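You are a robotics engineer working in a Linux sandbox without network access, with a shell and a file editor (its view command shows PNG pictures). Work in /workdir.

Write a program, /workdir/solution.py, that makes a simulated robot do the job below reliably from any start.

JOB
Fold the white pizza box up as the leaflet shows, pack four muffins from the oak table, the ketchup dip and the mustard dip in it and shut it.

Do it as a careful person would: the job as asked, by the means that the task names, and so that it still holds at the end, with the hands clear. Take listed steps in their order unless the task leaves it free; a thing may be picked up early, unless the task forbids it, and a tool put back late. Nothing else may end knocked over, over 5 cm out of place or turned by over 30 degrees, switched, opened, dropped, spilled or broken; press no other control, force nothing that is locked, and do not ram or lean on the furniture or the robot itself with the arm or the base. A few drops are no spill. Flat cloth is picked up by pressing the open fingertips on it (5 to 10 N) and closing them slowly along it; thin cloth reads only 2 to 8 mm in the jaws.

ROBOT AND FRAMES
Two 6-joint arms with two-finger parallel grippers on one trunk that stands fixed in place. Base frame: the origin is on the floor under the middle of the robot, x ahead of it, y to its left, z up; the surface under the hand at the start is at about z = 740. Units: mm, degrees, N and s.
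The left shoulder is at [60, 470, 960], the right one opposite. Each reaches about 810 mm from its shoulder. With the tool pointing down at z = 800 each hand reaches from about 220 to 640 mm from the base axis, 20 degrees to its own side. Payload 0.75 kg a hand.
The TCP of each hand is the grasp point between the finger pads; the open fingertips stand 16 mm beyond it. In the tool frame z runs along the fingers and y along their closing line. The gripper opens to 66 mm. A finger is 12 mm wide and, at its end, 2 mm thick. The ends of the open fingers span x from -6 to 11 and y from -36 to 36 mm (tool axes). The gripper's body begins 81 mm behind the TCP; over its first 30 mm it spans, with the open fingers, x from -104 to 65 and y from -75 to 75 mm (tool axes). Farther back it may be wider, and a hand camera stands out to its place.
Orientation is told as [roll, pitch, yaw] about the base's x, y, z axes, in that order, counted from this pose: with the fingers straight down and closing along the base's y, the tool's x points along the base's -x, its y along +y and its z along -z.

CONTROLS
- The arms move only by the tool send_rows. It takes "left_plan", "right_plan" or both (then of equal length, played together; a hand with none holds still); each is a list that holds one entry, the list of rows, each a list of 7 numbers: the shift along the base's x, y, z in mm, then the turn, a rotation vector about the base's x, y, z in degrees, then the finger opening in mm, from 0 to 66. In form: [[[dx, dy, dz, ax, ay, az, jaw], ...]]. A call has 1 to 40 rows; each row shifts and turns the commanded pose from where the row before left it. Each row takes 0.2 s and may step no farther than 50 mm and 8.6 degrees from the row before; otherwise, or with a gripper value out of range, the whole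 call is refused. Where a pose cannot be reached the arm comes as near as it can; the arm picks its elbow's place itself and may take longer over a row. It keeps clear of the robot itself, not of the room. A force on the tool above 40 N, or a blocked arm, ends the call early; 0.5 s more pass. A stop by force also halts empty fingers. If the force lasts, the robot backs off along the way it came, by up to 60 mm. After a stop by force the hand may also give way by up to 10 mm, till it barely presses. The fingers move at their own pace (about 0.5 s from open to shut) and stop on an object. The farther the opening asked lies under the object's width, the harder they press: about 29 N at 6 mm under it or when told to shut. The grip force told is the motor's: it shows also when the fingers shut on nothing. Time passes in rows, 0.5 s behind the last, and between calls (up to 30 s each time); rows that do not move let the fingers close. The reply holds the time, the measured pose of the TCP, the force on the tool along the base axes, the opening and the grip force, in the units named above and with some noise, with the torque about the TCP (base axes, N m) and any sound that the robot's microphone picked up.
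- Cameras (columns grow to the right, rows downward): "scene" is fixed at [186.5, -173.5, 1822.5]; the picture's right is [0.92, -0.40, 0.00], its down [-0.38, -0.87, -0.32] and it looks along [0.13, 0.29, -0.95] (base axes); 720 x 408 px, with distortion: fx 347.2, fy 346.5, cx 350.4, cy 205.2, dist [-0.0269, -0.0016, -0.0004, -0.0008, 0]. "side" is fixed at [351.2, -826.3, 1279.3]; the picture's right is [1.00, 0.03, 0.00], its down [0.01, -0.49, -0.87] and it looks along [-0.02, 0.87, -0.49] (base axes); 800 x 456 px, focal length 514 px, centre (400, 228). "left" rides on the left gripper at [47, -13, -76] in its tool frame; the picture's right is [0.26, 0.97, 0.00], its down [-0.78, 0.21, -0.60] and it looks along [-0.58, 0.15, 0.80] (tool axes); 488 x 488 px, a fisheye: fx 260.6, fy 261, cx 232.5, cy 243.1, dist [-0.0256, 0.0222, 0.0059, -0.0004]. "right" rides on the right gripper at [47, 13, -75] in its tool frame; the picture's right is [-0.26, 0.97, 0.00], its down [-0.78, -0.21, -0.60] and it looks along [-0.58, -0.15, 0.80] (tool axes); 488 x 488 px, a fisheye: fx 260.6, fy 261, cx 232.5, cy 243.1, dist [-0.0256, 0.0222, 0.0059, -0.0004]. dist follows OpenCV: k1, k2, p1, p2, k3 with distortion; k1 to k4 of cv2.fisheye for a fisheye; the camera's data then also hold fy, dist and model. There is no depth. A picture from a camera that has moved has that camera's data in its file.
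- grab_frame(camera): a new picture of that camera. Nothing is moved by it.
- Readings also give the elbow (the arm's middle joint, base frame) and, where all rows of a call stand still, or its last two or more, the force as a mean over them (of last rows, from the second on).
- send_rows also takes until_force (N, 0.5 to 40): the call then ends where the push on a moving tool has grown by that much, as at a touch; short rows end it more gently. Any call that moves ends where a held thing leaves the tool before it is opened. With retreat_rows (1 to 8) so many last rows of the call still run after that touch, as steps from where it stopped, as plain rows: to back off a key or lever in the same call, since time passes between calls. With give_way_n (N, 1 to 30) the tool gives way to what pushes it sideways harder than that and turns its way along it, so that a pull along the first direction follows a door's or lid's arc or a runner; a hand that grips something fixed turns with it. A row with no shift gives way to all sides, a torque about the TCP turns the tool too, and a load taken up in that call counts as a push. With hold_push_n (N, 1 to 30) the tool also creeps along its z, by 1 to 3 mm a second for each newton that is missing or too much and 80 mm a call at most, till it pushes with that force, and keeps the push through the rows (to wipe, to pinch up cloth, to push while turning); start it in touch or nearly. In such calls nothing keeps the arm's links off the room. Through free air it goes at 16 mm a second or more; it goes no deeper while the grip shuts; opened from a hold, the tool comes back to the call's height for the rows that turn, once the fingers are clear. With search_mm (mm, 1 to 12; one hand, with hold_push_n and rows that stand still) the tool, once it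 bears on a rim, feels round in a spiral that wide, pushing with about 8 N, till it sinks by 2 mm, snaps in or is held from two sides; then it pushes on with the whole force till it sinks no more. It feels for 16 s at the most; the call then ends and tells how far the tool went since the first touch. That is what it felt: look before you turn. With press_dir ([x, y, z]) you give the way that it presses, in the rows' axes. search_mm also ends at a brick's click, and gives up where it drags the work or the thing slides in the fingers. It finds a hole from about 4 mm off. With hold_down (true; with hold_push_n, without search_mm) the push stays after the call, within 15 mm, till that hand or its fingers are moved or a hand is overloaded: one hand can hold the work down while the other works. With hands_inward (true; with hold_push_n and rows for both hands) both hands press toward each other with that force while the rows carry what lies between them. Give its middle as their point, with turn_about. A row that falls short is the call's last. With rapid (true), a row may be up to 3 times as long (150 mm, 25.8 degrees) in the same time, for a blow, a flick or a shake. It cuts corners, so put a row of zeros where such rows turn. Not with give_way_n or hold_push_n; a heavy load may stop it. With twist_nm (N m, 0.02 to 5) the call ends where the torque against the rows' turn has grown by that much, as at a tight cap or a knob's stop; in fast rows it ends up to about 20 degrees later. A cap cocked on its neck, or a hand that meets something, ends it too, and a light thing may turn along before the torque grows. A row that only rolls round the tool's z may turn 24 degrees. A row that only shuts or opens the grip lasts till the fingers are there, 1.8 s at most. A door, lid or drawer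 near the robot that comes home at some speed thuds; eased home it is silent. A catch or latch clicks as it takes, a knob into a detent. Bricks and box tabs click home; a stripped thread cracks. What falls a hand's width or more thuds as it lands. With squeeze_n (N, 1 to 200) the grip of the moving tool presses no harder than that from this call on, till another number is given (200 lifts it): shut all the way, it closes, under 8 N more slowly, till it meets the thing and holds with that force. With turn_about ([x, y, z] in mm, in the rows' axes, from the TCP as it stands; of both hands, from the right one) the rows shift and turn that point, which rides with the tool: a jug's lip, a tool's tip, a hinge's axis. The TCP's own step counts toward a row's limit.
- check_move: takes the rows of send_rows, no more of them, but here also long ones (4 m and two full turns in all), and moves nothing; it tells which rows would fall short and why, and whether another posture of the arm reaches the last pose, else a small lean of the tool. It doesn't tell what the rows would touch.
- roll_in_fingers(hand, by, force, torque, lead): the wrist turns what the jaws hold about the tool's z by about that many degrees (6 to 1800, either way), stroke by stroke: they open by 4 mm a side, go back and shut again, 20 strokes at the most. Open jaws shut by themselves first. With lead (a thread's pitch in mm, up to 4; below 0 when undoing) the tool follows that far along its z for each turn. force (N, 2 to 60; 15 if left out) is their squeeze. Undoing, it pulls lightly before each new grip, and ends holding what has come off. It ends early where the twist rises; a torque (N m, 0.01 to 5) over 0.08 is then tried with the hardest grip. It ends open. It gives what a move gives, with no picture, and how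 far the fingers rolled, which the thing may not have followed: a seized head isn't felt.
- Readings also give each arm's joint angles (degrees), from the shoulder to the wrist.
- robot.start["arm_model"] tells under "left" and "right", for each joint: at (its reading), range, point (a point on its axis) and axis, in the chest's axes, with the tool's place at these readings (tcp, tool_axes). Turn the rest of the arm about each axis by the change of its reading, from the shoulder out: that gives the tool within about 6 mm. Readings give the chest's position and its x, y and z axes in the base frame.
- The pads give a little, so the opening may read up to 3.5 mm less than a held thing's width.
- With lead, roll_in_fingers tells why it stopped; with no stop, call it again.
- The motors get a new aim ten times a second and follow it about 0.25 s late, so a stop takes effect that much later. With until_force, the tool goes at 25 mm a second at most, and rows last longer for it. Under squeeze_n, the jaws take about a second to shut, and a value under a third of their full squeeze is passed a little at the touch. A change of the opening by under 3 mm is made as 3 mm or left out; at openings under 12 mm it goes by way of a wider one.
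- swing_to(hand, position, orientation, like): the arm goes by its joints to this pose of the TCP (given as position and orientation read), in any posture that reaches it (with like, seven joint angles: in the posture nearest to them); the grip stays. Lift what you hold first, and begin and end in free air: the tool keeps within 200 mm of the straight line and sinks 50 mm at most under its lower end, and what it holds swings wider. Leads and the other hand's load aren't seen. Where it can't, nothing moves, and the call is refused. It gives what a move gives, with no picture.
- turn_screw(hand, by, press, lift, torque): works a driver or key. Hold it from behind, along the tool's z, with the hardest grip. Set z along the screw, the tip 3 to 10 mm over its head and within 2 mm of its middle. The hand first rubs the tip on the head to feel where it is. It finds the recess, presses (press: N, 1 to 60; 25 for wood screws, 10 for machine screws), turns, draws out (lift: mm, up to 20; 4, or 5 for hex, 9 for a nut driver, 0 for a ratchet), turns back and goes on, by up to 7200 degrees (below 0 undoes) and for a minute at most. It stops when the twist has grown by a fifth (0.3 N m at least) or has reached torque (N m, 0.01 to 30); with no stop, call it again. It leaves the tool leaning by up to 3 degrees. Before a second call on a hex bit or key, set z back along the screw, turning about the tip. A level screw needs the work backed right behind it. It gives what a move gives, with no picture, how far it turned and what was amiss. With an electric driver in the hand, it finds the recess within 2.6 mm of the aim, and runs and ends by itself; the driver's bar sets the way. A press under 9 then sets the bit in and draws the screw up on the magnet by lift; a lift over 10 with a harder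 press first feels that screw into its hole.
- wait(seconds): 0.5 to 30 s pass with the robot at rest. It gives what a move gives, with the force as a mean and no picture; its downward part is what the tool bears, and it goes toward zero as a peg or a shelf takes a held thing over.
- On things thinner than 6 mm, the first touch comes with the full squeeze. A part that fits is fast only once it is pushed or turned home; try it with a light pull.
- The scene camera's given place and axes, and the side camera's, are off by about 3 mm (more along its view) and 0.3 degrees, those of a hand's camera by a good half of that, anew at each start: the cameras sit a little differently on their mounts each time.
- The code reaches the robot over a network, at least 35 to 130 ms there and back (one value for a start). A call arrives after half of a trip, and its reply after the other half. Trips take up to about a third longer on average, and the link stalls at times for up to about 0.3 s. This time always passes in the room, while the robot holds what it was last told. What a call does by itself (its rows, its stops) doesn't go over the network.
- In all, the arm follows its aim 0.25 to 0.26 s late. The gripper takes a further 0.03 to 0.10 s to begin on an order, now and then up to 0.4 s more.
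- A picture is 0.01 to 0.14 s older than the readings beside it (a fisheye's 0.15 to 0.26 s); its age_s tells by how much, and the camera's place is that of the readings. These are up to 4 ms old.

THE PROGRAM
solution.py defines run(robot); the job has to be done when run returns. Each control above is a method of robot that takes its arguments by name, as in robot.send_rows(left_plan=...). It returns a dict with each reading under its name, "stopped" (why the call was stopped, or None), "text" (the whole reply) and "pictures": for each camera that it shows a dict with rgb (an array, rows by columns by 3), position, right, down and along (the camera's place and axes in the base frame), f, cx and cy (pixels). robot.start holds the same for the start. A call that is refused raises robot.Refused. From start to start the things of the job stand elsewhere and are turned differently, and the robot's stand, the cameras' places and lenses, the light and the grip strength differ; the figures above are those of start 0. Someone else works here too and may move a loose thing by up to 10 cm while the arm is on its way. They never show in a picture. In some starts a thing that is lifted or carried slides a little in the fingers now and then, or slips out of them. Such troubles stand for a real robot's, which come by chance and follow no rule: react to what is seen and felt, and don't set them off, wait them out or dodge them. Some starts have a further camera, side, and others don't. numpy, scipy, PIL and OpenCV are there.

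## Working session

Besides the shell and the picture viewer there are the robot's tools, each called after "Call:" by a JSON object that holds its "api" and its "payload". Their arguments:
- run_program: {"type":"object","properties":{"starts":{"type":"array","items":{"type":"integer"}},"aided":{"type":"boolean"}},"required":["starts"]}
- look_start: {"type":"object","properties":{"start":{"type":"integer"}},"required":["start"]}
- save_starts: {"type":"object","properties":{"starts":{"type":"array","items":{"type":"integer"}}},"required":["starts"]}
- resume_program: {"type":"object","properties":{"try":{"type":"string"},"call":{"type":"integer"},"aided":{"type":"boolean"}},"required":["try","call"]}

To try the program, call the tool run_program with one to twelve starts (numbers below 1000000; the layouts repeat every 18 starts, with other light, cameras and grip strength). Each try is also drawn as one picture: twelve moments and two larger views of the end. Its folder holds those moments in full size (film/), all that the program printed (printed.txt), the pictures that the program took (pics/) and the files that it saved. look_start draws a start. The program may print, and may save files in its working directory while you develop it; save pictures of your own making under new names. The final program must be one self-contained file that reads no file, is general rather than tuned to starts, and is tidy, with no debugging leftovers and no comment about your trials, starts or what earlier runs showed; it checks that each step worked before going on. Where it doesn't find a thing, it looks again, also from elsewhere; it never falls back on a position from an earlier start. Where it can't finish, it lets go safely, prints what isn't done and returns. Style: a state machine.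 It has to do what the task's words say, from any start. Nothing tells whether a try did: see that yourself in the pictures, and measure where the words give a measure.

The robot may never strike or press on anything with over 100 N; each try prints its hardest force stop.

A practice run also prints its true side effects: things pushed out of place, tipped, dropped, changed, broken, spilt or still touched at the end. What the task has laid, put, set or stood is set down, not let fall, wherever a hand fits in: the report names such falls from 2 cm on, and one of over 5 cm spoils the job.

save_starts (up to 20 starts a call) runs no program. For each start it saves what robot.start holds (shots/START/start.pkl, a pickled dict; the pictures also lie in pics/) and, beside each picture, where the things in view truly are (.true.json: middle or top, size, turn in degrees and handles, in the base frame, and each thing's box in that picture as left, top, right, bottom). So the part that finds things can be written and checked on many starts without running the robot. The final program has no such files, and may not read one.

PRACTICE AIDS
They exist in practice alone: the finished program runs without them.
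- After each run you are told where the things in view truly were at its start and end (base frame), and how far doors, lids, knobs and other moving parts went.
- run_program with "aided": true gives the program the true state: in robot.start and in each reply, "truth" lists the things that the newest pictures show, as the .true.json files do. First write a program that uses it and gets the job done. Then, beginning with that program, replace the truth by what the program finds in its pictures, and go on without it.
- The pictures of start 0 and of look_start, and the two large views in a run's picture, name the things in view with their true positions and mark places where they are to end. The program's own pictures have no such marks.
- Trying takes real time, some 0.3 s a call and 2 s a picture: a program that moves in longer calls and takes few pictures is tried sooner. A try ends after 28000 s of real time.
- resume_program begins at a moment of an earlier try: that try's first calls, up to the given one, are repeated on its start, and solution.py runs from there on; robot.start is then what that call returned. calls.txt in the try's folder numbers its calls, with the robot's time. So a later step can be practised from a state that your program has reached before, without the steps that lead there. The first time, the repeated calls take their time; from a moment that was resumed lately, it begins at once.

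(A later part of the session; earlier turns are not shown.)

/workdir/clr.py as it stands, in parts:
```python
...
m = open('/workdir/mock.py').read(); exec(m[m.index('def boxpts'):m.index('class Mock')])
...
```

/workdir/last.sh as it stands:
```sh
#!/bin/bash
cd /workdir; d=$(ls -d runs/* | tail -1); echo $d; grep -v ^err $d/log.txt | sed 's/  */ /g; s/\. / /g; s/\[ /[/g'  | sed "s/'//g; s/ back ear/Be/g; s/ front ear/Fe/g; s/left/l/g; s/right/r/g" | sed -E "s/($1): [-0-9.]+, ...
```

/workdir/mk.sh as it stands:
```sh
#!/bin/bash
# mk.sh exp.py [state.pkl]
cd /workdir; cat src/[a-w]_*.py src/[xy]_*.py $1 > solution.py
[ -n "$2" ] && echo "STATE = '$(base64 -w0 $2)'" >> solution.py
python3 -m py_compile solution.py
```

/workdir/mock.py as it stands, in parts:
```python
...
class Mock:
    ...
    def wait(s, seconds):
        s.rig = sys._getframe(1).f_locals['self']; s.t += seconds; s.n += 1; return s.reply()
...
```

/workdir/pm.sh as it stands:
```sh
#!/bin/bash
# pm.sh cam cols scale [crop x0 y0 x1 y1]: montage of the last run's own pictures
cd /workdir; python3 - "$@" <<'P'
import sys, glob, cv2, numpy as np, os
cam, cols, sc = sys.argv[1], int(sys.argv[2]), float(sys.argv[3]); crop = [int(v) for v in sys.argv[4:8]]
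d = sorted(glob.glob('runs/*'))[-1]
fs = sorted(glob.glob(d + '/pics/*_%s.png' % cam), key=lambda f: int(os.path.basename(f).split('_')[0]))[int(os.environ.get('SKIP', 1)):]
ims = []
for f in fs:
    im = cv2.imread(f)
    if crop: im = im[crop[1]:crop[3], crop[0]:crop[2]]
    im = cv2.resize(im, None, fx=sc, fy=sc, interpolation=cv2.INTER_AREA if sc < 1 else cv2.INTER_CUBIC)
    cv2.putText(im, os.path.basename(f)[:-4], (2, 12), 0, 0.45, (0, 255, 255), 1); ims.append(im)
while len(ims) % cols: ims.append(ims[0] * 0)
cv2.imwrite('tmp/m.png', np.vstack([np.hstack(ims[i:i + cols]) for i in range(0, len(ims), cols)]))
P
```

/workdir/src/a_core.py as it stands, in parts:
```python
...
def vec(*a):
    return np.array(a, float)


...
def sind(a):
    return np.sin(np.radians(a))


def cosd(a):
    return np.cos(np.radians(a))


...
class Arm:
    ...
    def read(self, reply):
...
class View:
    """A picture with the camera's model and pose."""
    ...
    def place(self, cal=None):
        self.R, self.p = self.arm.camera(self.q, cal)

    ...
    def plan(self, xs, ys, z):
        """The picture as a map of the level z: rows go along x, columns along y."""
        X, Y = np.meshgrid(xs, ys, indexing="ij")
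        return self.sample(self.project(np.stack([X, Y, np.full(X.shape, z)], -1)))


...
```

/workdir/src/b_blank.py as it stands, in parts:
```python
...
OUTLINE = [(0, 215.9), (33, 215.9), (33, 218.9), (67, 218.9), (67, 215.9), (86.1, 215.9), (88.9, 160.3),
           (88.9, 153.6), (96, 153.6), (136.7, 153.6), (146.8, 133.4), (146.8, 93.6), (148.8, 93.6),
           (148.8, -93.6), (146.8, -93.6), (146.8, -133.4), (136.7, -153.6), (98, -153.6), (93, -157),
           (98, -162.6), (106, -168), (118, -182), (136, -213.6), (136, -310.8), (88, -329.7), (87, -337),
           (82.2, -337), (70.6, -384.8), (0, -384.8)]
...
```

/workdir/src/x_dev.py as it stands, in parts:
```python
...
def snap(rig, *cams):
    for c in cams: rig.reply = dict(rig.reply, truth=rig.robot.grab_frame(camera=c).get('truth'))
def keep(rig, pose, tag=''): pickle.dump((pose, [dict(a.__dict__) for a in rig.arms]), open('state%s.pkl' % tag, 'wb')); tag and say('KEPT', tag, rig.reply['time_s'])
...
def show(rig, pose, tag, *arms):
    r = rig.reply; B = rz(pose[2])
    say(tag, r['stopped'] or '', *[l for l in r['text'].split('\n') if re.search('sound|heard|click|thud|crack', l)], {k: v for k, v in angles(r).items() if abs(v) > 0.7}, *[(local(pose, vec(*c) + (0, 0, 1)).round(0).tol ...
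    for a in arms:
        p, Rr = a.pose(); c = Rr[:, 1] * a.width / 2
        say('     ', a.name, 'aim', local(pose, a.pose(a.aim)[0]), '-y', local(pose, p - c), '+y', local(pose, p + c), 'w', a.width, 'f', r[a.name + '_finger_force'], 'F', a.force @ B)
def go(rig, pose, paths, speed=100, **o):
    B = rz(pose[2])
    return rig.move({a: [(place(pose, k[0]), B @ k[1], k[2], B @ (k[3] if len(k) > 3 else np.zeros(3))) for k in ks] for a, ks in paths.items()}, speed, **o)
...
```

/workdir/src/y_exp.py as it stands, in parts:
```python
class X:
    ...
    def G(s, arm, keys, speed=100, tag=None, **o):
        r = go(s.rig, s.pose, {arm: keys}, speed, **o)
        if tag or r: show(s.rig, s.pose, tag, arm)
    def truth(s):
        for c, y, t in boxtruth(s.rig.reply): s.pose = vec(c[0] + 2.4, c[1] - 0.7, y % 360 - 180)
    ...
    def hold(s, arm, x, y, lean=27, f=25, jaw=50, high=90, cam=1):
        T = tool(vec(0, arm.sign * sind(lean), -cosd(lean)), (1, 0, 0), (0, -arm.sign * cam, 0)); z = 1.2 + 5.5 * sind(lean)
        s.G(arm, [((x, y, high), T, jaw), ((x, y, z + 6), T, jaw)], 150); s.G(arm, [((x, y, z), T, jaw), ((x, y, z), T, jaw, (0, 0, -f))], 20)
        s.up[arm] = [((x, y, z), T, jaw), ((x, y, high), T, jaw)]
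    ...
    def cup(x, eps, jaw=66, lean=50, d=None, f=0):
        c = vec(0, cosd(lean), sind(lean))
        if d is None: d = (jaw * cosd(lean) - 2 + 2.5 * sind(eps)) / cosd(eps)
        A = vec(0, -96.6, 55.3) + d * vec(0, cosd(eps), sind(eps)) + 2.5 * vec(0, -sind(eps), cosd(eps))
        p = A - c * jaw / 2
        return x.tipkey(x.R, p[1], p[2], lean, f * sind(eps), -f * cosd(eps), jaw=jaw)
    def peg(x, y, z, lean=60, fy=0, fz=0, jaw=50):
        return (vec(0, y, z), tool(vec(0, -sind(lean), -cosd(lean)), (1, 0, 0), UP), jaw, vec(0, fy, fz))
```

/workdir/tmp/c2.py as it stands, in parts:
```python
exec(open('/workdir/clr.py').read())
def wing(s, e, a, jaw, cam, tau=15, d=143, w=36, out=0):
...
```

```bash
cd /workdir && ./last.sh '[lr][FB]e|wall top|inner wall|front wall'; ./pm.sh side 3 1.1 300 0 680 320
```

```text
runs/059_start4
press {l side: 89.3, lid flap: -13.1, r side: 89.3, r lid wing: 87.9, lid: -0.9} ([-4.0, 2.0, 1.0], 0, 1)
 l aim [0 93.3 25 ] -y [-1.2 90.9 25.7] +y [-1.2 99.3 25.7] w 8.4 f 32.9 F [1.8 -2 4.8]
at {lid flap: -13.1, l side: 89.3, lid: -1.0, r side: 89.2, l lid wing: 87.8} ([-5.0, 2.0, 0.0], 0, 0)
 r aim [0 -320 142.1] -y [0.3 -331.1 113.6] +y [0.1 -309.5 169.2] w 59.7 f 0.0 F [0.6 -1.4 3.3]
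grip {lid flap: -12.1, l side: 89.3, lid: -1.2, r side: 89.2, l lid wing: 87.8} ([-5.0, 2.0, 0.0], 0, 0)
 r aim [0 -320 142.1] -y [0.1 -319.1 138.7] +y [0.1 -318.4 140.4] w 1.9 f 33.6 F [-1.5 0.2 3.6]
top {lid flap: 109.0, l lid wing: 87.8, r lid wing: 87.9, l side: 89.3} ([-5.0, 2.0, -1.0], 0, 0)
 r aim [0 -313.7 82 ] -y [0.1 -312.6 82.8] +y [0.1 -311.1 81.7] w 1.9 f 33.5 F [-9.2 -6.9 2.6]
held {lid flap: 109.5, l lid wing: 87.8, r lid wing: 87.9, l side: 89.2} ([-5.0, 2.0, -1.0], 0, 0)
free {l side: 89.2, r side: 89.2, lid flap: 63.1, l lid wing: 87.8, lid: -1.1} ([-5.0, 2.0, -1.0], 0, 0)
 r aim [0 -286.7 218.3] -y [0 -307.3 221.3] +y [0.1 -267.6 217.2] w 39.9 f 0.1 F [-0.3 -0.8 -5.9]
let go {lid flap: 63.0, l side: 89.2, r side: 89.2, l lid wing: 87.8, lid: -1.2} ([-4.0, 1.0, -1.0], 0, 0)
 l aim [0 93.3 90 ] -y [0.5 76.6 91.7] +y [0.4 107 91.5] w 30.4 f 0.0 F [0.2 -1.3 -5.1]
rim {lid flap: 63.0, r side: 89.2, l side: 89.2, l lid wing: 87.8, lid: -1.2} ([-2.0, 1.0, -1.0], 0, 0)
 l aim [0 90 63.] -y [23.9 89.4 63.5] +y [-26.3 89.7 63.4] w 50.2 f 0.1 F [2.6 -2.1 21.3]
KEPT a 672.9
85 {lid: 4.8, l lid wing: 87.7, r lid wing: 87.9, lid flap: 62.9, back wall: 79.2} ([-1.0, 9.0, -1.0], 1, 0)
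 r aim [0 -108.8 138 ] -y [-1.4 -110.4 136.1] +y [-1.4 -110.4 136.1] w 0.0 f 25.6 F [-7.2 -4.5 3.7]
70 {lid: 11.6, back wall: 90.4, l lid wing: 87.7} ([-1.0, 9.0, -1.0], 1, 0)
 r aim [0 -99.6 87.3] -y [-0.3 -121.3 62.1] +y [-0.4 -79.1 112.4] w 65.7 f 0.0 F [-7.2 -7.1 3.7]
eps 55 {back wall: 90.4, lid: 26.1, l lid wing: 87.7} ([-1.0, 9.0, -1.0], 1, 0)
 r aim [0 -85.4 80.6] -y [-0.6 -108.5 54.4] +y [-0.4 -66.2 104.6] w 65.7 f 0.1 F [-7 -7.3 4 ]
eps 45 {back wall: 90.4, lid: 37.2, l lid wing: 87.7} ([-1.0, 9.0, -1.0], 1, 0)
 r aim [0 -77.4 74 ] -y [-0.3 -99.5 48.7] +y [-0.2 -57 99.3] w 66.1 f 0.0 F [-6.6 -7.4 4.4]
eps 35 {back wall: 90.4, lid: 47.0, lid flap: 62.8} ([-1.0, 9.0, -1.0], 1, 0)
 r aim [0 -77.4 61.4] -y [-0.9 -97.2 37.5] +y [-1.1 -54.9 88.3] w 66.1 f 0.1 F [-5.7 -4.8 6 ]
eps 27 {back wall: 90.4, lid flap: 62.8, lid: 56.0} ([-1.0, 9.0, -1.0], 1, 0)
 r aim [0 -77.4 53.4] -y [-1.3 -97.2 29.2] +y [-1.2 -54.7 79.8] w 66.1 f 0.1 F [-6.6 -4.5 7.4]
209 685.5 s grab_frame
```

View /workdir/tmp/m.png

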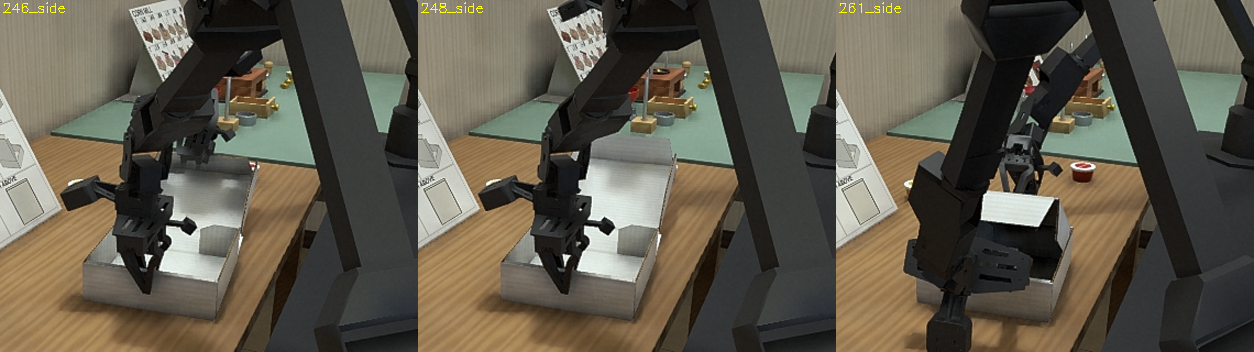

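```bash
cd /workdir && cat >> src/y_exp.py <<'EOF'
    def onflap(x, eps, f, s=24, force=3):
        H = vec(0, -96.6 + 183.4 * cosd(eps), 55.3 + 183.4 * sind(eps)); u = vec(0, cosd(eps - f), sind(eps - f)); n = vec(0, -u[2], u[1])
        p = H + s * u + 3.5 * n
        return x.peg(p[1], p[2], 60, -force * n[1], -force * n[2])
EOF
cat > exp.py <<'EOF'
def run(robot):
    x = X(robot); L, R = x.L, x.R
    x.G(L, [x.peg(90, 63)], 20, 'unload'); x.truth()
    x.G(L, [x.peg(90, 70), x.peg(150, 75), x.peg(150, 110)], 80, 'out'); x.truth()
    x.G(R, [x.cup(27, f=3), x.cup(20, f=3)], 30, 'eps 20')
    x.G(L, [x.onflap(20, 50, force=0)], 80); x.G(L, [x.onflap(20, f) for f in (62, 70, 80, 90, 100)], 30, 'flap'); snap(x.rig, 'side')
    for e in (16, 13, 10): go(x.rig, x.pose, {L: [x.onflap(e, 100)], R: [x.cup(e, f=4)]}, 20); show(x.rig, x.pose, 'eps %d' % e, L, R)
    snap(x.rig, 'side')
    x.G(L, [x.peg(110, 75), x.peg(110, 110), x.peg(70, 110)], 60, 'off')
    go(x.rig, x.pose, {L: [x.peg(72, 80), x.peg(74, 63, fz=-3), x.peg(74, 63, fz=-8)], R: [x.cup(5, f=3), x.cup(0, f=2), x.cup(0, f=2)]}, 20); show(x.rig, x.pose, 'shut', L, R); snap(x.rig, 'side')
    x.rig.wait(10)
    p = x.cup(0); x.G(R, [p, (p[0] + (0, -60, 60), *p[1:3])], 60, 'R off')
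    x.G(L, [x.peg(74, 63), x.peg(100, 130)], 60, 'L off')
    x.rig.wait(30); show(x.rig, x.pose, 'later'); snap(x.rig, 'side', 'scene')
    keep(x.rig, x.pose)
EOF
./mk.sh exp.py runs/059_start4/state.pkl && python3 mock.py
```

```text
ok 15 calls 62 s
```

Call:
{"api": "resume_program", "payload": {"try": "059_start4", "call": 209, "aided": true}}

```text
start 4: the program ran to its end; ended at 751 s after 20 calls; force stops 0; side effects: none; picture: runs/060_start4/film.png
truly, at the start (base frame, mm): white pizza box middle [400.0, 115.0, 741.0], turned 175.0 degrees; muffin middle [606.0, 378.0, 756.0], turned 129.0 degrees; white pizza box inside top [400.0, 113.0, 743.0], turned 175.0 degrees; muffin middle [495.0, 370.0, 756.0], turned 60.0 degrees; muffin middle [330.0, 407.0, 756.0], turned -29.0 degrees; muffin middle [416.0, 418.0, 756.0], turned 14.0 degrees; ketchup dip middle [380.0, -469.0, 755.0], turned 65.0 degrees; mustard dip middle [643.0, -231.0, 755.0], turned -150.0 degrees; white pizza box inner wall middle [417.0, 303.0, 741.0], turned to -0.0 degrees (shut 90.0, open 0.0); white pizza box wall top middle [414.0, 271.0, 741.0], turned to -0.0 degrees (shut 90.0, open 0.0); white pizza box front wall middle [411.0, 240.0, 741.0], turned to -0.0 degrees (shut 90.0, open 0.0); white pizza box right front ear middle [291.0, 247.0, 741.0], turned to -0.0 degrees (shut 90.0, open 0.0); white pizza box right back ear middle [270.0, 3.0, 741.0], turned to 0.0 degrees (shut 90.0, open 0.0); white pizza box right lid wing middle [270.0, -124.0, 741.0], turned to 0.0 degrees (shut 90.0, open 0.0); white pizza box left front ear middle [530.0, 227.0, 741.0], turned to -0.0 degrees (shut 90.0, open 0.0); white pizza box back wall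 middle [389.0, -10.0, 741.0], turned to -0.0 degrees (shut 90.0, open 0.0)
truly, at the end (base frame, mm): white pizza box middle [384.0, 29.0, 741.0], turned -173.0 degrees; muffin middle [606.0, 378.0, 756.0], turned 129.0 degrees; white pizza box inside top [384.0, 28.0, 743.0], turned -173.0 degrees; muffin middle [495.0, 370.0, 756.0], turned 60.0 degrees; muffin middle [330.0, 407.0, 756.0], turned -29.0 degrees; muffin middle [416.0, 418.0, 756.0], turned 14.0 degrees; ketchup dip middle [380.0, -469.0, 755.0], turned 65.0 degrees; mustard dip middle [643.0, -231.0, 755.0], turned -150.0 degrees; white pizza box wall top middle [372.0, 122.0, 798.0], turned to 91.9 degrees (shut 90.0, open 0.0); white pizza box back wall middle [396.0, -68.0, 770.0], turned to 87.8 degrees (shut 90.0, open 0.0); white pizza box front wall middle [371.0, 125.0, 770.0], turned to 89.5 degrees (shut 90.0, open 0.0); white pizza box inner wall middle [372.0, 118.0, 770.0], turned to 87.4 degrees (shut 90.0, open 0.0); white pizza box lid flap middle [373.0, 114.0, 770.0], turned to 86.3 degrees (shut 90.0, open 0.0); white pizza box left back ear middle [457.0, -55.0, 770.0], turned to 89.5 degrees (shut 90.0, open 0.0); white pizza box right back ear middle [334.0, -71.0, 770.0], turned to 89.5 degrees (shut 90.0, open 0.0); white pizza box lid middle [384.0, 22.0, 796.0], turned to 93.5 degrees (shut 90.0, open 0.0)
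truly, parts that move: white pizza box inner wall turns from 90 (shut) to 0 (open) degrees: -0 at the start, -0 to 90.7 on the way, 87.4 at the end; white pizza box wall top turns from 90 (shut) to 0 (open) degrees: -0 at the start, -0 to 92.2 on the way, 91.9 at the end; white pizza box front wall turns from 90 (shut) to 0 (open) degrees: -0 at the start, -0 to 90.4 on the way, 89.5 at the end; white pizza box right front ear turns from 90 (shut) to 0 (open) degrees: -0 at the start, -0 to 90.3 on the way, 89.6 at the end; white pizza box right back ear turns from 90 (shut) to 0 (open) degrees: 0 at the start, 0 to 90.1 on the way, 89.5 at the end; white pizza box right lid wing turns from 90 (shut) to 0 (open) degrees: 0 at the start, 0 to 87.9 on the way, 87.9 at the end; white pizza box left front ear turns from 90 (shut) to 0 (open) degrees: -0 at the start, -0 to 90 on the way, 89.6 at the end; white pizza box back wall turns from 90 (shut) to 0 (open) degrees: -0 at the start, -0 to 90.4 on the way, 87.8 at the end
```

```bash
cd /workdir && ./last.sh '[lr][FB]e|wall top|inner wall|front wall'; ./pm.sh side 2 1.3 300 100 680 320
```

```text
runs/060_start4
unload {back wall: 90.4, } ([-1.0, 9.0, -1.0], 1, 0)
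 l aim [0 90 63.] -y [24.9 88.8 64 ] +y [-25.3 89.1 63.8] w 50.2 f 0.0 F [-0.1 0.6 -5 ]
out {back wall: 90.4, lid: 57.3, lid flap: 62.8, } ([-1.0, 1.0, -1.0], 0, 0)
 l aim [-0 150 110.] -y [25.7 151 109.1] +y [-24.5 151.1 109.1] w 50.2 f 0.1 F [5.2 -3 -6.6]
eps 20 {back wall: 90.4, lid flap: 62.8, lid: 67.6, } ([-1.0, 5.0, -1.0], 0, 0)
 r aim [0 -77.4 47.4] -y [-2 -97.1 21.9] +y [-2.1 -54.5 72.4] w 66.1 f 0.1 F [-7.2 -2.7 6.4]
flap {lid flap: 83.3, back wall: 86.4, lid: 78.0} ([-1.0, 2.0, -1.0], 0, 0)
 l aim [0 83.4 95 ] -y [26.8 84.2 95.4] +y [-23.4 84.1 95.2] w 50.2 f 0.1 F [-4.5 8.6 5.7]
eps 16 {lid flap: 83.6, back wall: 86.5, lid: 78.4} ([-0.0, -0.0, -1.0], 0, 0)
 l aim [0 85.7 82.3] -y [28.8 86.7 84.1] +y [-21.4 86.6 83.7] w 50.2 f 0.2 F [-1.3 8.2 6 ]
 r aim [-0 -77.4 44.2] -y [0.2 -99.9 17.8] +y [-0.3 -57.3 68.3] w 66.1 f 0.5 F [-5 -6.8 8.3]
eps 13 {lid flap: 91.2, back wall: 86.6, } ([-0.0, 1.0, -1.0], 0, 0)
 l aim [0 86.9 72.8] -y [28.8 87.5 73.1] +y [-21.4 87.4 72.9] w 50.2 f 0.2 F [-4.3 7.6 5.4]
 r aim [0 -77.4 41.9] -y [0.8 -99.7 17.2] +y [0.2 -57.3 67.9] w 66.1 f 0.1 F [-6.5 -7.3 8.3]
eps 10 {back wall: 87.3, lid flap: 91.8, } ([-0.0, -0.0, -1.0], 0, 0)
 l aim [-0 87.5 63.1] -y [28.2 87.1 64.1] +y [-22 86.8 63.8] w 50.2 f 0.1 F [-3.7 5.5 4.6]
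 r aim [0 -77.4 39.7] -y [0.2 -99.9 11.7] +y [0 -57.1 62 ] w 66.1 f 0.0 F [-5.3 -4.5 6.5]
off {back wall: 87.3, lid flap: 91.6, lid: 86.1, } ([-0.0, -0.0, -1.0], 0, 0)
 l aim [0 70 110.] -y [24.8 69.1 110 ] +y [-25.4 69.2 109.8] w 50.2 f 0.1 F [-4.6 3.6 2.1]
shut {back wall: 87.8, lid flap: 86.5, } ([-0.0, 1.0, -1.0], 0, 0)
 l aim [-0 74 63.] -y [25.6 74.7 60.4] +y [-24.6 74.8 60.5] w 50.2 f 0.0 F [0.6 -0.5 11.2]
 r aim [0 -77.4 32.5] -y [0.4 -98.4 5.7] +y [0.2 -55.8 56.2] w 66.1 f 0.1 F [-4 -2.8 4.2]
R off {lid flap: 86.3, back wall: 87.9, lid: 93.5} ([-0.0, 1.0, -1.0], 0, 0)
 r aim [0 -137.4 92.5] -y [-0.7 -159.3 66.2] +y [-0.6 -116.9 116.9] w 66.1 f 0.1 F [8.6 4.5 -5.5]
L off {back wall: 87.8, lid flap: 86.3, } ([1.0, 1.0, -1.0], 0, 0)
 l aim [-0 100 130.] -y [26.7 100.3 126.9] +y [-23.5 100.1 127 ] w 50.2 f 0.0 F [5.2 -4.6 -5.5]
later {back wall: 87.8, lid flap: 86.3, } ([1.0, 1.0, -1.0], 0, 0)
229 751.4 s grab_frame
```

View /workdir/tmp/m.png

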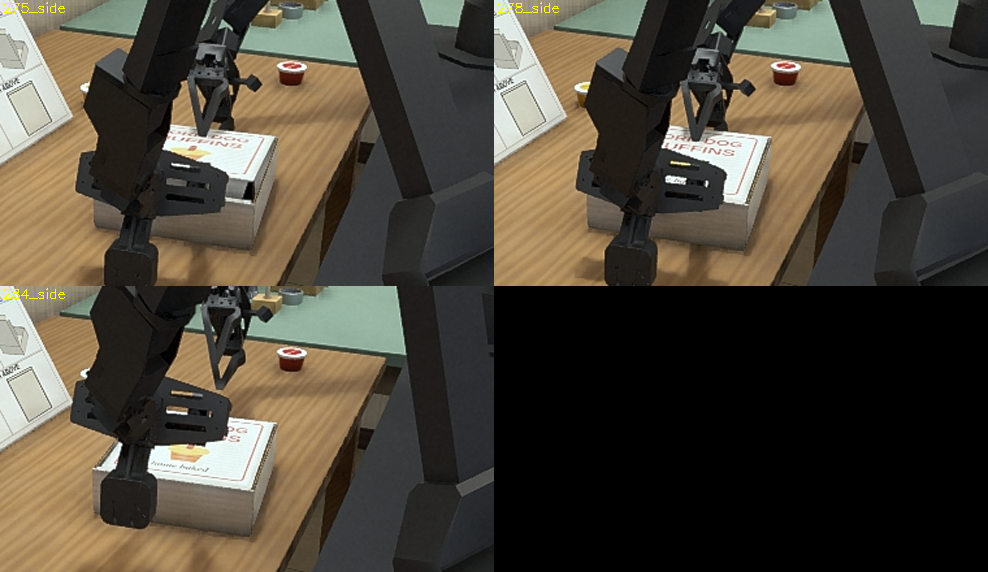

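```bash
cd /workdir
cp src/y_exp.py tmp/y_exp_060.py; cp exp.py tmp/exp_060.py; cp runs/059_start4/solution.py tmp/sol_059.py; cat t.py; python3 t.py; ls shots/0 shots/0/pics; python3 -c "
import json; d=json.load(open('shots/0/pics/000_scene.true.json')); 
for t in (d if isinstance(d,list) else d.get('things',d)): print(t if 'pizza' not in str(t) else '', end='')
"
```

```text
import json,glob,os
for s in range(18):
    th={}
    for f in glob.glob(f'shots/{s}/pics/*.true.json'):
        for t in json.load(open(f))['things']:
            if 'centre' in t and 'moves' not in t: th[(t['name'],tuple(t['centre'][:2]))]=t
    box=[t for k,t in th.items() if k[0]=='white pizza box'][0]
    print(s,'side' if os.path.exists(f'shots/{s}/pics/000_side.png') else '    ',[int(v) for v in box['centre'][:2]],int((box['yaw'])%360-180),' '.join(f"{k[0][:4]}({int(k[1][0])},{int(k[1][1])})" for k in sorted(th) if k[0]!='white pizza box'))
0 side [354, 143] -15 ketc(370,-350) muff(282,470) muff(364,443) muff(441,409) muff(558,417) must(498,-168)
1 side [326, -14] -11 ketc(595,-409) muff(260,289) muff(348,310) muff(420,300) muff(493,322) must(434,-567)
2 side [343, 114] 35 ketc(343,-387) muff(276,454) muff(357,425) muff(529,298) muff(530,465) must(521,-446)
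3 side [397, -93] -12 ketc(576,-496) muff(251,236) muff(253,158) muff(428,232) muff(563,242) must(487,-502)
4 side [400, 115] -5 ketc(380,-469) muff(330,407) muff(416,418) muff(495,370) muff(606,378) must(643,-231)
5 side [401, -60] 2 ketc(584,-420) muff(322,257) muff(404,212) muff(407,297) muff(663,143) must(389,-519)
6 side [452, -42] 23 ketc(466,-539) muff(320,248) muff(406,318) muff(491,292) muff(605,174) must(361,-521)
7 side [427, 12] -10 ketc(508,-447) muff(313,298) muff(414,299) muff(497,316) muff(667,250) must(554,-552)
8 side [405, -1] -40 ketc(500,-440) muff(242,238) muff(349,233) muff(445,265) muff(549,245) must(482,-595)
9 side [429, 92] -4 ketc(501,-332) muff(238,367) muff(368,365) muff(442,392) muff(571,343) must(326,-380)
10 side [347, 45] 29 ketc(316,-349) muff(268,350) muff(364,424) muff(393,314) muff(618,333) must(390,-469)
11 side [459, -15] 10 ketc(300,-363) muff(301,244) muff(381,267) muff(497,273) muff(684,236) must(444,-500)
12 side [385, 121] 16 ketc(334,-292) muff(299,394) muff(393,402) muff(571,278) muff(573,392) must(317,-419)
13 side [332, 71] -21 ketc(346,-394) muff(257,330) muff(331,352) muff(426,337) muff(538,335) must(468,-444)
14 side [373, -10] 12 ketc(244,-380) muff(285,335) muff(302,253) muff(389,353) muff(585,283) must(349,-485)
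15 side [422, -30] 7 ketc(619,-491) muff(367,313) muff(457,275) muff(585,175) muff(662,255) must(541,-443)
16 side [460, 38] -8 ketc(356,-483) muff(256,363) muff(265,222) muff(419,312) muff(617,272) must(440,-423)
17 side [457, 71] 0 ketc(364,-384) muff(312,313) muff(404,383) muff(494,354) muff(704,323) must(603,-382)
shots/0:
pics
start.pkl

shots/0/pics:
000_left.json
000_left.png
000_left.true.json
000_right.json
000_right.png
000_right.true.json
000_scene.json
000_scene.png
000_scene.true.json
000_side.json
000_side.png
000_side.true.json
{'name': 'muffin', 'centre': [364.0, 443.0, 756.0], 'size': [48.0, 48.0, 32.0], 'yaw': 12.0, 'tilt': 0, 'foot_top_z': [740.0, 772.0], 'box': [319, 125, 332, 139]}{'name': 'muffin', 'centre': [558.0, 417.0, 756.0], 'size': [48.0, 48.0, 32.0], 'yaw': 88.0, 'tilt': 0, 'foot_top_z': [740.0, 772.0], 'box': [372, 111, 386, 125]}{'name': 'muffin', 'centre': [282.0, 470.0, 756.0], 'size': [48.0, 48.0, 32.0], 'yaw': -60.0, 'tilt': 0, 'foot_top_z': [740.0, 772.0], 'box': [294, 127, 307, 140]}{'name': 'muffin', 'centre': [441.0, 409.0, 756.0], 'size': [48.0, 48.0, 32.0], 'yaw': 64.0, 'tilt': 0, 'foot_top_z': [740.0, 772.0], 'box': [342, 125, 357, 139]}{'name': 'ketchup dip', 'centre': [370.0, -350.0, 755.0], 'size': [51.0, 51.0, 31.0], 'yaw': 75.0, 'tilt': 0, 'foot_top_z': [740.0, 771.0], 'box': [426, 346, 445, 365]}{'name': 'mustard dip', 'centre': [498.0, -168.0, 755.0], 'size': [51.0, 51.0, 31.0], 'yaw': -37.0, 'tilt': 0, 'foot_top_z': [740.0, 771.0], 'box': [436, 269, 453, 287]}
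```

```bash
cd /workdir && cat > tmp/plan_all.py <<'EOF'
exec(open('/workdir/clr.py').read())
ims = []
xs, ys = np.arange(100, 900, 3.), np.arange(-800, 800, 3.)
for s in range(18):
    st = pickle.load(open(f'/workdir/shots/{s}/start.pkl', 'rb'))
    v = View(st['pictures']['scene']); rgb, seen = v.plan(xs, ys, 740)
    im = np.ascontiguousarray((rgb * seen[..., None])[::-1, ::-1, ::-1].astype(np.uint8))
    px = lambda P: np.array([[len(ys) - 1 - (p[1] - ys[0]) / 3, len(xs) - 1 - (p[0] - xs[0]) / 3] for p in P], np.int32)
    shape = [(x, y, 0) for x, y in OUTLINE + [(-x, y) for x, y in OUTLINE[::-1]]]
    cv2.polylines(im, [px(place((390, 20, 0), shape))], True, (255, 0, 0), 1)
    cv2.putText(im, str(s), (4, 16), 0, 0.6, (0, 255, 255), 2); ims.append(im)
cv2.imwrite('/workdir/tmp/m.png', np.vstack([np.hstack(ims[i:i + 3]) for i in range(0, 18, 3)]))
EOF
python3 tmp/plan_all.py
```

```text
(no output)
```

View /workdir/tmp/m.png

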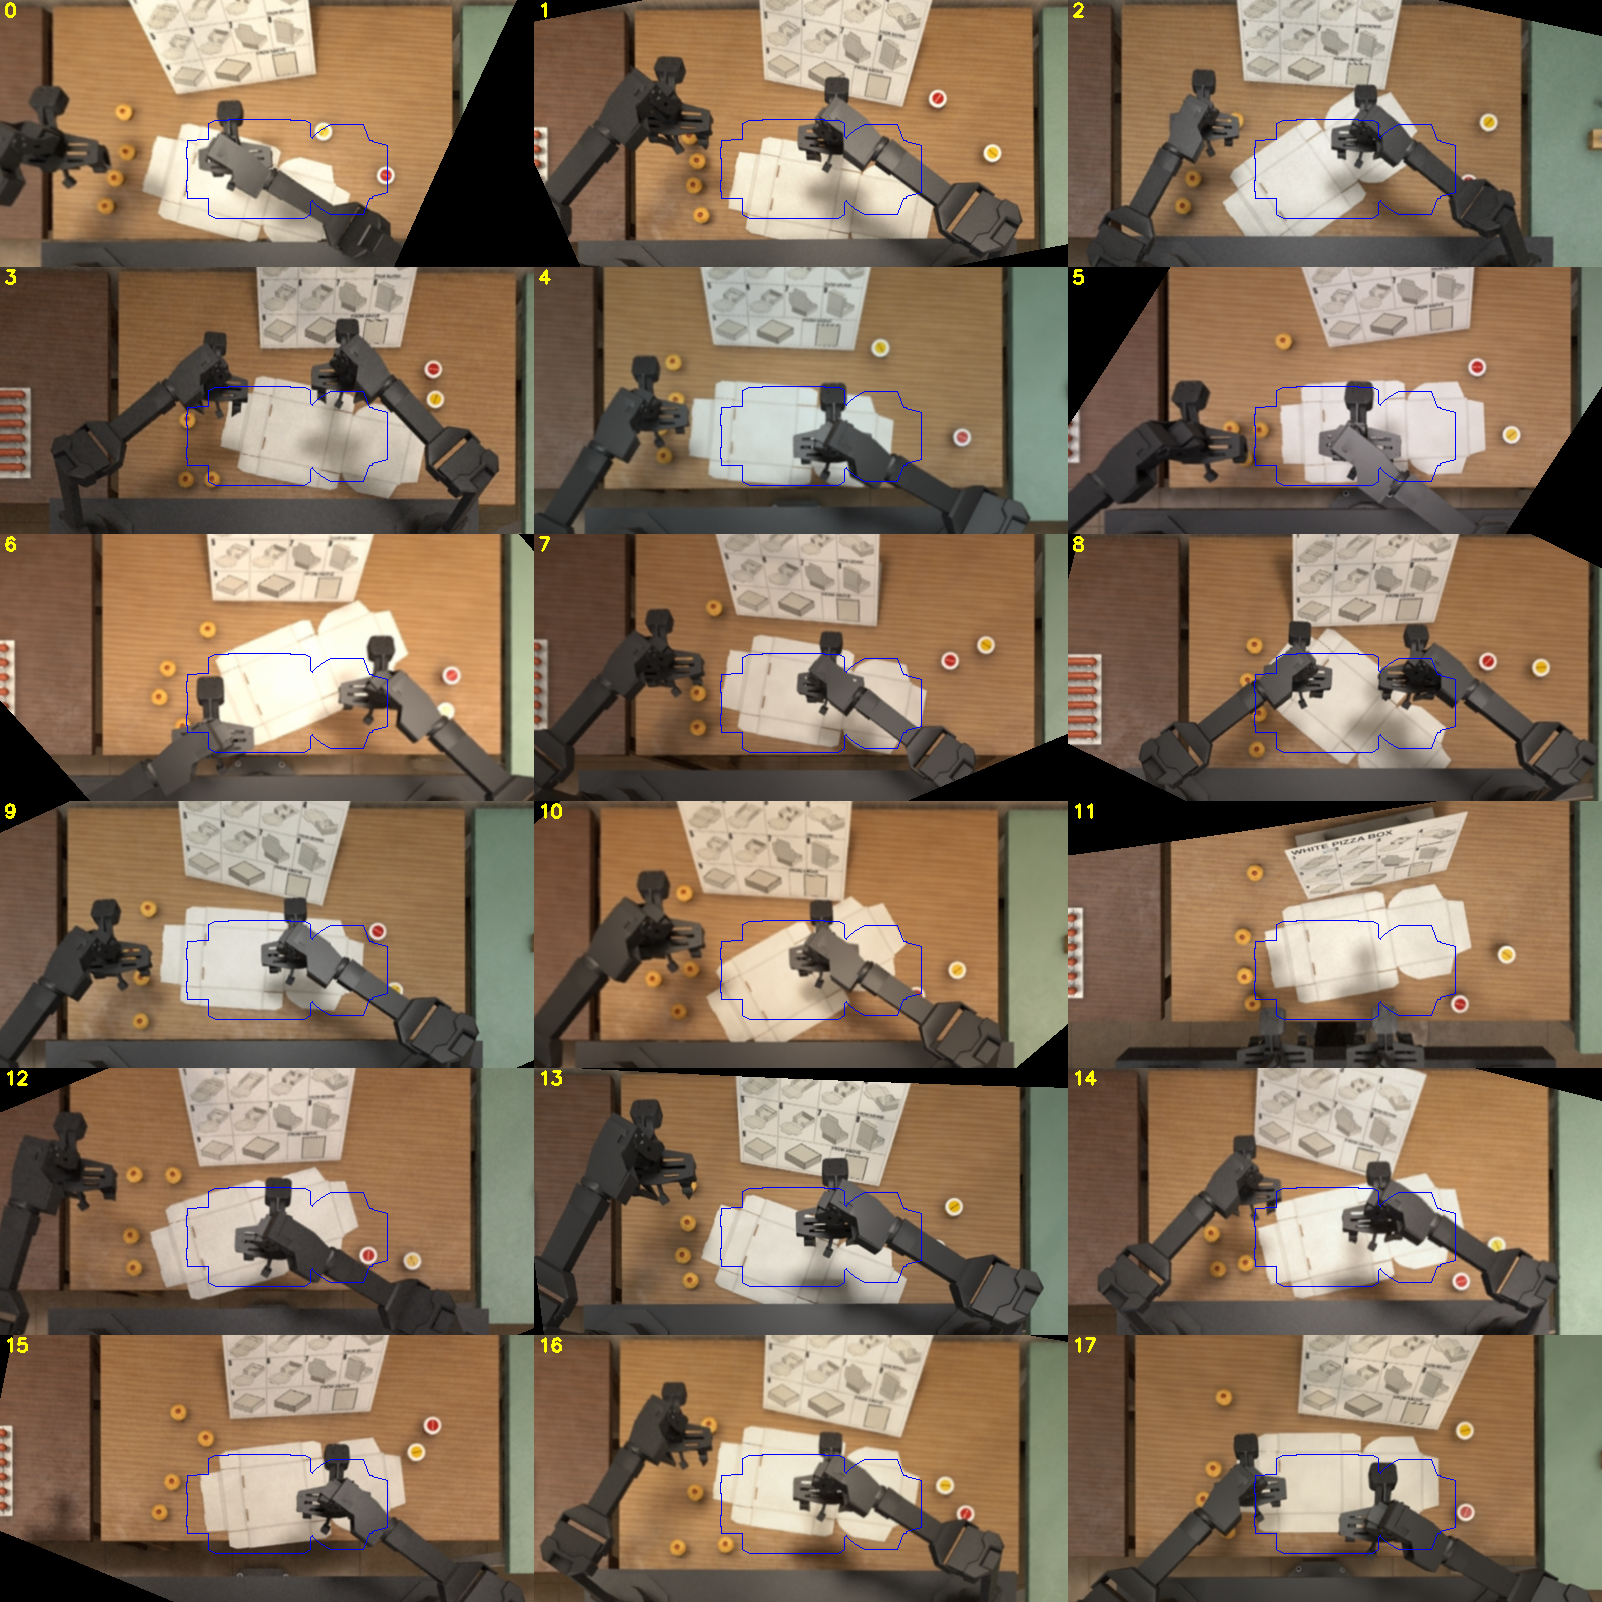

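```bash
cd /workdir && cat > tmp/crops.py <<'EOF'
import json, glob, cv2, numpy as np, pickle
rows = {'muffin': [], 'dip': []}
for s in range(18):
    st = pickle.load(open(f'shots/{s}/start.pkl', 'rb')); print(s, np.round(st['pictures']['scene']['position']), np.round(st['left_position']), np.round(st['right_position']), st['left_orientation'])
    for cam in ('left', 'right', 'side', 'scene'):
        try: th = json.load(open(f'shots/{s}/pics/000_{cam}.true.json'))['things']
        except Exception: continue
        im = cv2.imread(f'shots/{s}/pics/000_{cam}.png')
        for t in th:
            k = 'muffin' if t['name'] == 'muffin' else 'dip' if 'dip' in t['name'] else None
            if k and 'box' in t:
                l, tp, r, b = t['box']; c = ((l + r) / 2, (tp + b) / 2); w = max(r - l, b - tp)
                rows[k].append((w, cv2.resize(cv2.getRectSubPix(im, (int(w * 1.6), int(w * 1.6)), c), (130, 130), interpolation=cv2.INTER_CUBIC)))
out = []
for k, v in rows.items():
    v.sort(key=lambda a: -a[0]); print(k, [a[0] for a in v[:10]])
    out += [np.hstack([a[1] for a in v[:10]]), np.hstack([a[1] for a in v[10::len(v) // 11][:10]])]
cv2.imwrite('tmp/m.png', np.vstack(out))
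EOF
python3 tmp/crops.py
```

```text
0 [ 186. -174. 1822.] [ 343.  318. 1064.] [354.   7. 979.] [0.3, 0.3, -0.1]
1 [  35.  -97. 1864.] [ 362.  210. 1041.] [ 338. -105. 1018.] [0.4, 0.4, 0.0]
2 [ -14.   86. 2225.] [ 376.  318. 1042.] [ 352.  -38. 1019.] [0.3, 0.5, -0.1]
3 [-154.  -55. 2132.] [ 341.   96. 1013.] [ 371. -193. 1027.] [0.7, 0.4, 0.0]
4 [ 155.   45. 1874.] [ 358.  328. 1010.] [ 286.  -47. 1062.] [0.2, 0.3, -0.1]
5 [ 263. -248. 1808.] [ 321.  150. 1065.] [ 324. -143. 1051.] [0.6, 0.5, -0.1]
6 [ 241.   61. 1834.] [ 263.  124. 1074.] [ 359. -213.  988.] [0.6, 0.3, -0.1]
7 [   3. -251. 2138.] [ 357.  218. 1042.] [ 329. -131.  996.] [0.4, 0.5, -0.1]
8 [ -11.  145. 2133.] [ 331.  126. 1025.] [ 330. -127. 1013.] [0.7, 0.5, 0.0]
9 [ 122.  -17. 1878.] [ 330.  305. 1009.] [346. -71. 974.] [0.2, 0.5, 0.0]
10 [ 132.  -82. 1855.] [ 353.  225. 1072.] [344. -81. 969.] [0.5, 0.5, 0.0]
11 [ 761.   -8. 1791.] [ 335.  116. 1004.] [ 340.  -97. 1015.] [0.6, 0.4, 0.0]
12 [ 138.   -3. 1869.] [ 420.  374. 1041.] [ 290.  -17. 1068.] [0.2, 0.7, -0.1]
13 [  33.    8. 1844.] [ 377.  277. 1074.] [ 284.  -59. 1048.] [0.3, 0.6, 0.0]
14 [ -78.   92. 2148.] [ 363.  206. 1008.] [ 282.  -70. 1059.] [0.4, 0.5, -0.1]
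15 [ 159.   30. 1982.] [323. 718. 966.] [ 326. -138. 1040.] [-1.4, 1.6, 0.1]
16 [-8.200e+01 -2.000e+00  2.147e+03] [ 398.  266. 1029.] [ 284.  -59. 1059.] [0.2, 0.6, 0.0]
17 [ 215.  108. 1833.] [364. 206. 976.] [ 286.  -48. 1051.] [0.5, 0.3, 0.0]
muffin [65, 57, 56, 54, 53, 52, 49, 49, 48, 48]
dip [55, 47, 44, 44, 42, 42, 41, 39, 39, 37]
```

View /workdir/tmp/m.png

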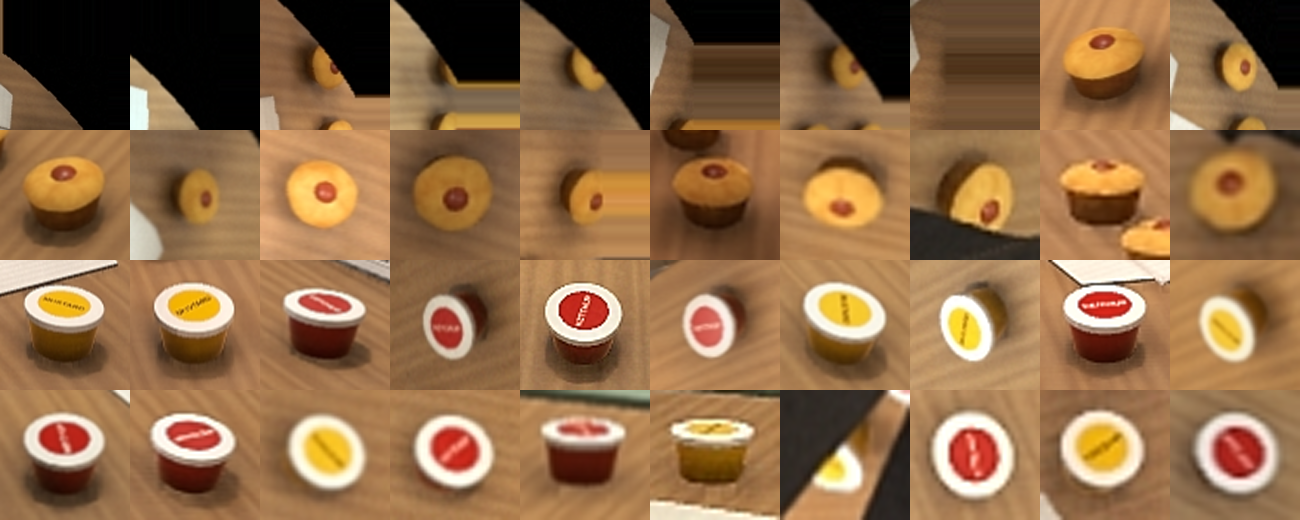

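Call:
{"api": "save_starts", "payload": {"starts": [18,19,20,21,22,23,24,25,26,27,28,29,30,31,32,33,34,35]}}

```text
shots/18: start.pkl, pics/000_scene.true.json, pics/000_right.true.json, pics/000_left.true.json, pics/000_side.true.json
shots/19: start.pkl, pics/000_scene.true.json, pics/000_right.true.json, pics/000_left.true.json, pics/000_side.true.json
shots/20: start.pkl, pics/000_scene.true.json, pics/000_right.true.json, pics/000_left.true.json, pics/000_side.true.json
shots/21: start.pkl, pics/000_scene.true.json, pics/000_right.true.json, pics/000_left.true.json, pics/000_side.true.json
shots/22: start.pkl, pics/000_scene.true.json, pics/000_right.true.json, pics/000_left.true.json, pics/000_side.true.json
shots/23: start.pkl, pics/000_scene.true.json, pics/000_right.true.json, pics/000_left.true.json, pics/000_side.true.json
shots/24: start.pkl, pics/000_scene.true.json, pics/000_right.true.json, pics/000_left.true.json, pics/000_side.true.json
shots/25: start.pkl, pics/000_scene.true.json, pics/000_right.true.json, pics/000_left.true.json, pics/000_side.true.json
shots/26: start.pkl, pics/000_scene.true.json, pics/000_right.true.json, pics/000_left.true.json, pics/000_side.true.json
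shots/27: start.pkl, pics/000_scene.true.json, pics/000_right.true.json, pics/000_left.true.json, pics/000_side.true.json
shots/28: start.pkl, pics/000_scene.true.json, pics/000_right.true.json, pics/000_left.true.json, pics/000_side.true.json
shots/29: start.pkl, pics/000_scene.true.json, pics/000_right.true.json, pics/000_left.true.json, pics/000_side.true.json
shots/30: start.pkl, pics/000_scene.true.json, pics/000_right.true.json, pics/000_left.true.json, pics/000_side.true.json
shots/31: start.pkl, pics/000_scene.true.json, pics/000_right.true.json, pics/000_left.true.json, pics/000_side.true.json
shots/32: start.pkl, pics/000_scene.true.json, pics/000_right.true.json, pics/000_left.true.json, pics/000_side.true.json
shots/33: start.pkl, pics/000_scene.true.json, pics/000_right.true.json, pics/000_left.true.json, pics/000_side.true.json
shots/34: start.pkl, pics/000_scene.true.json, pics/000_right.true.json, pics/000_left.true.json, pics/000_side.true.json
shots/35: start.pkl, pics/000_scene.true.json, pics/000_right.true.json, pics/000_left.true.json, pics/000_side.true.json
```

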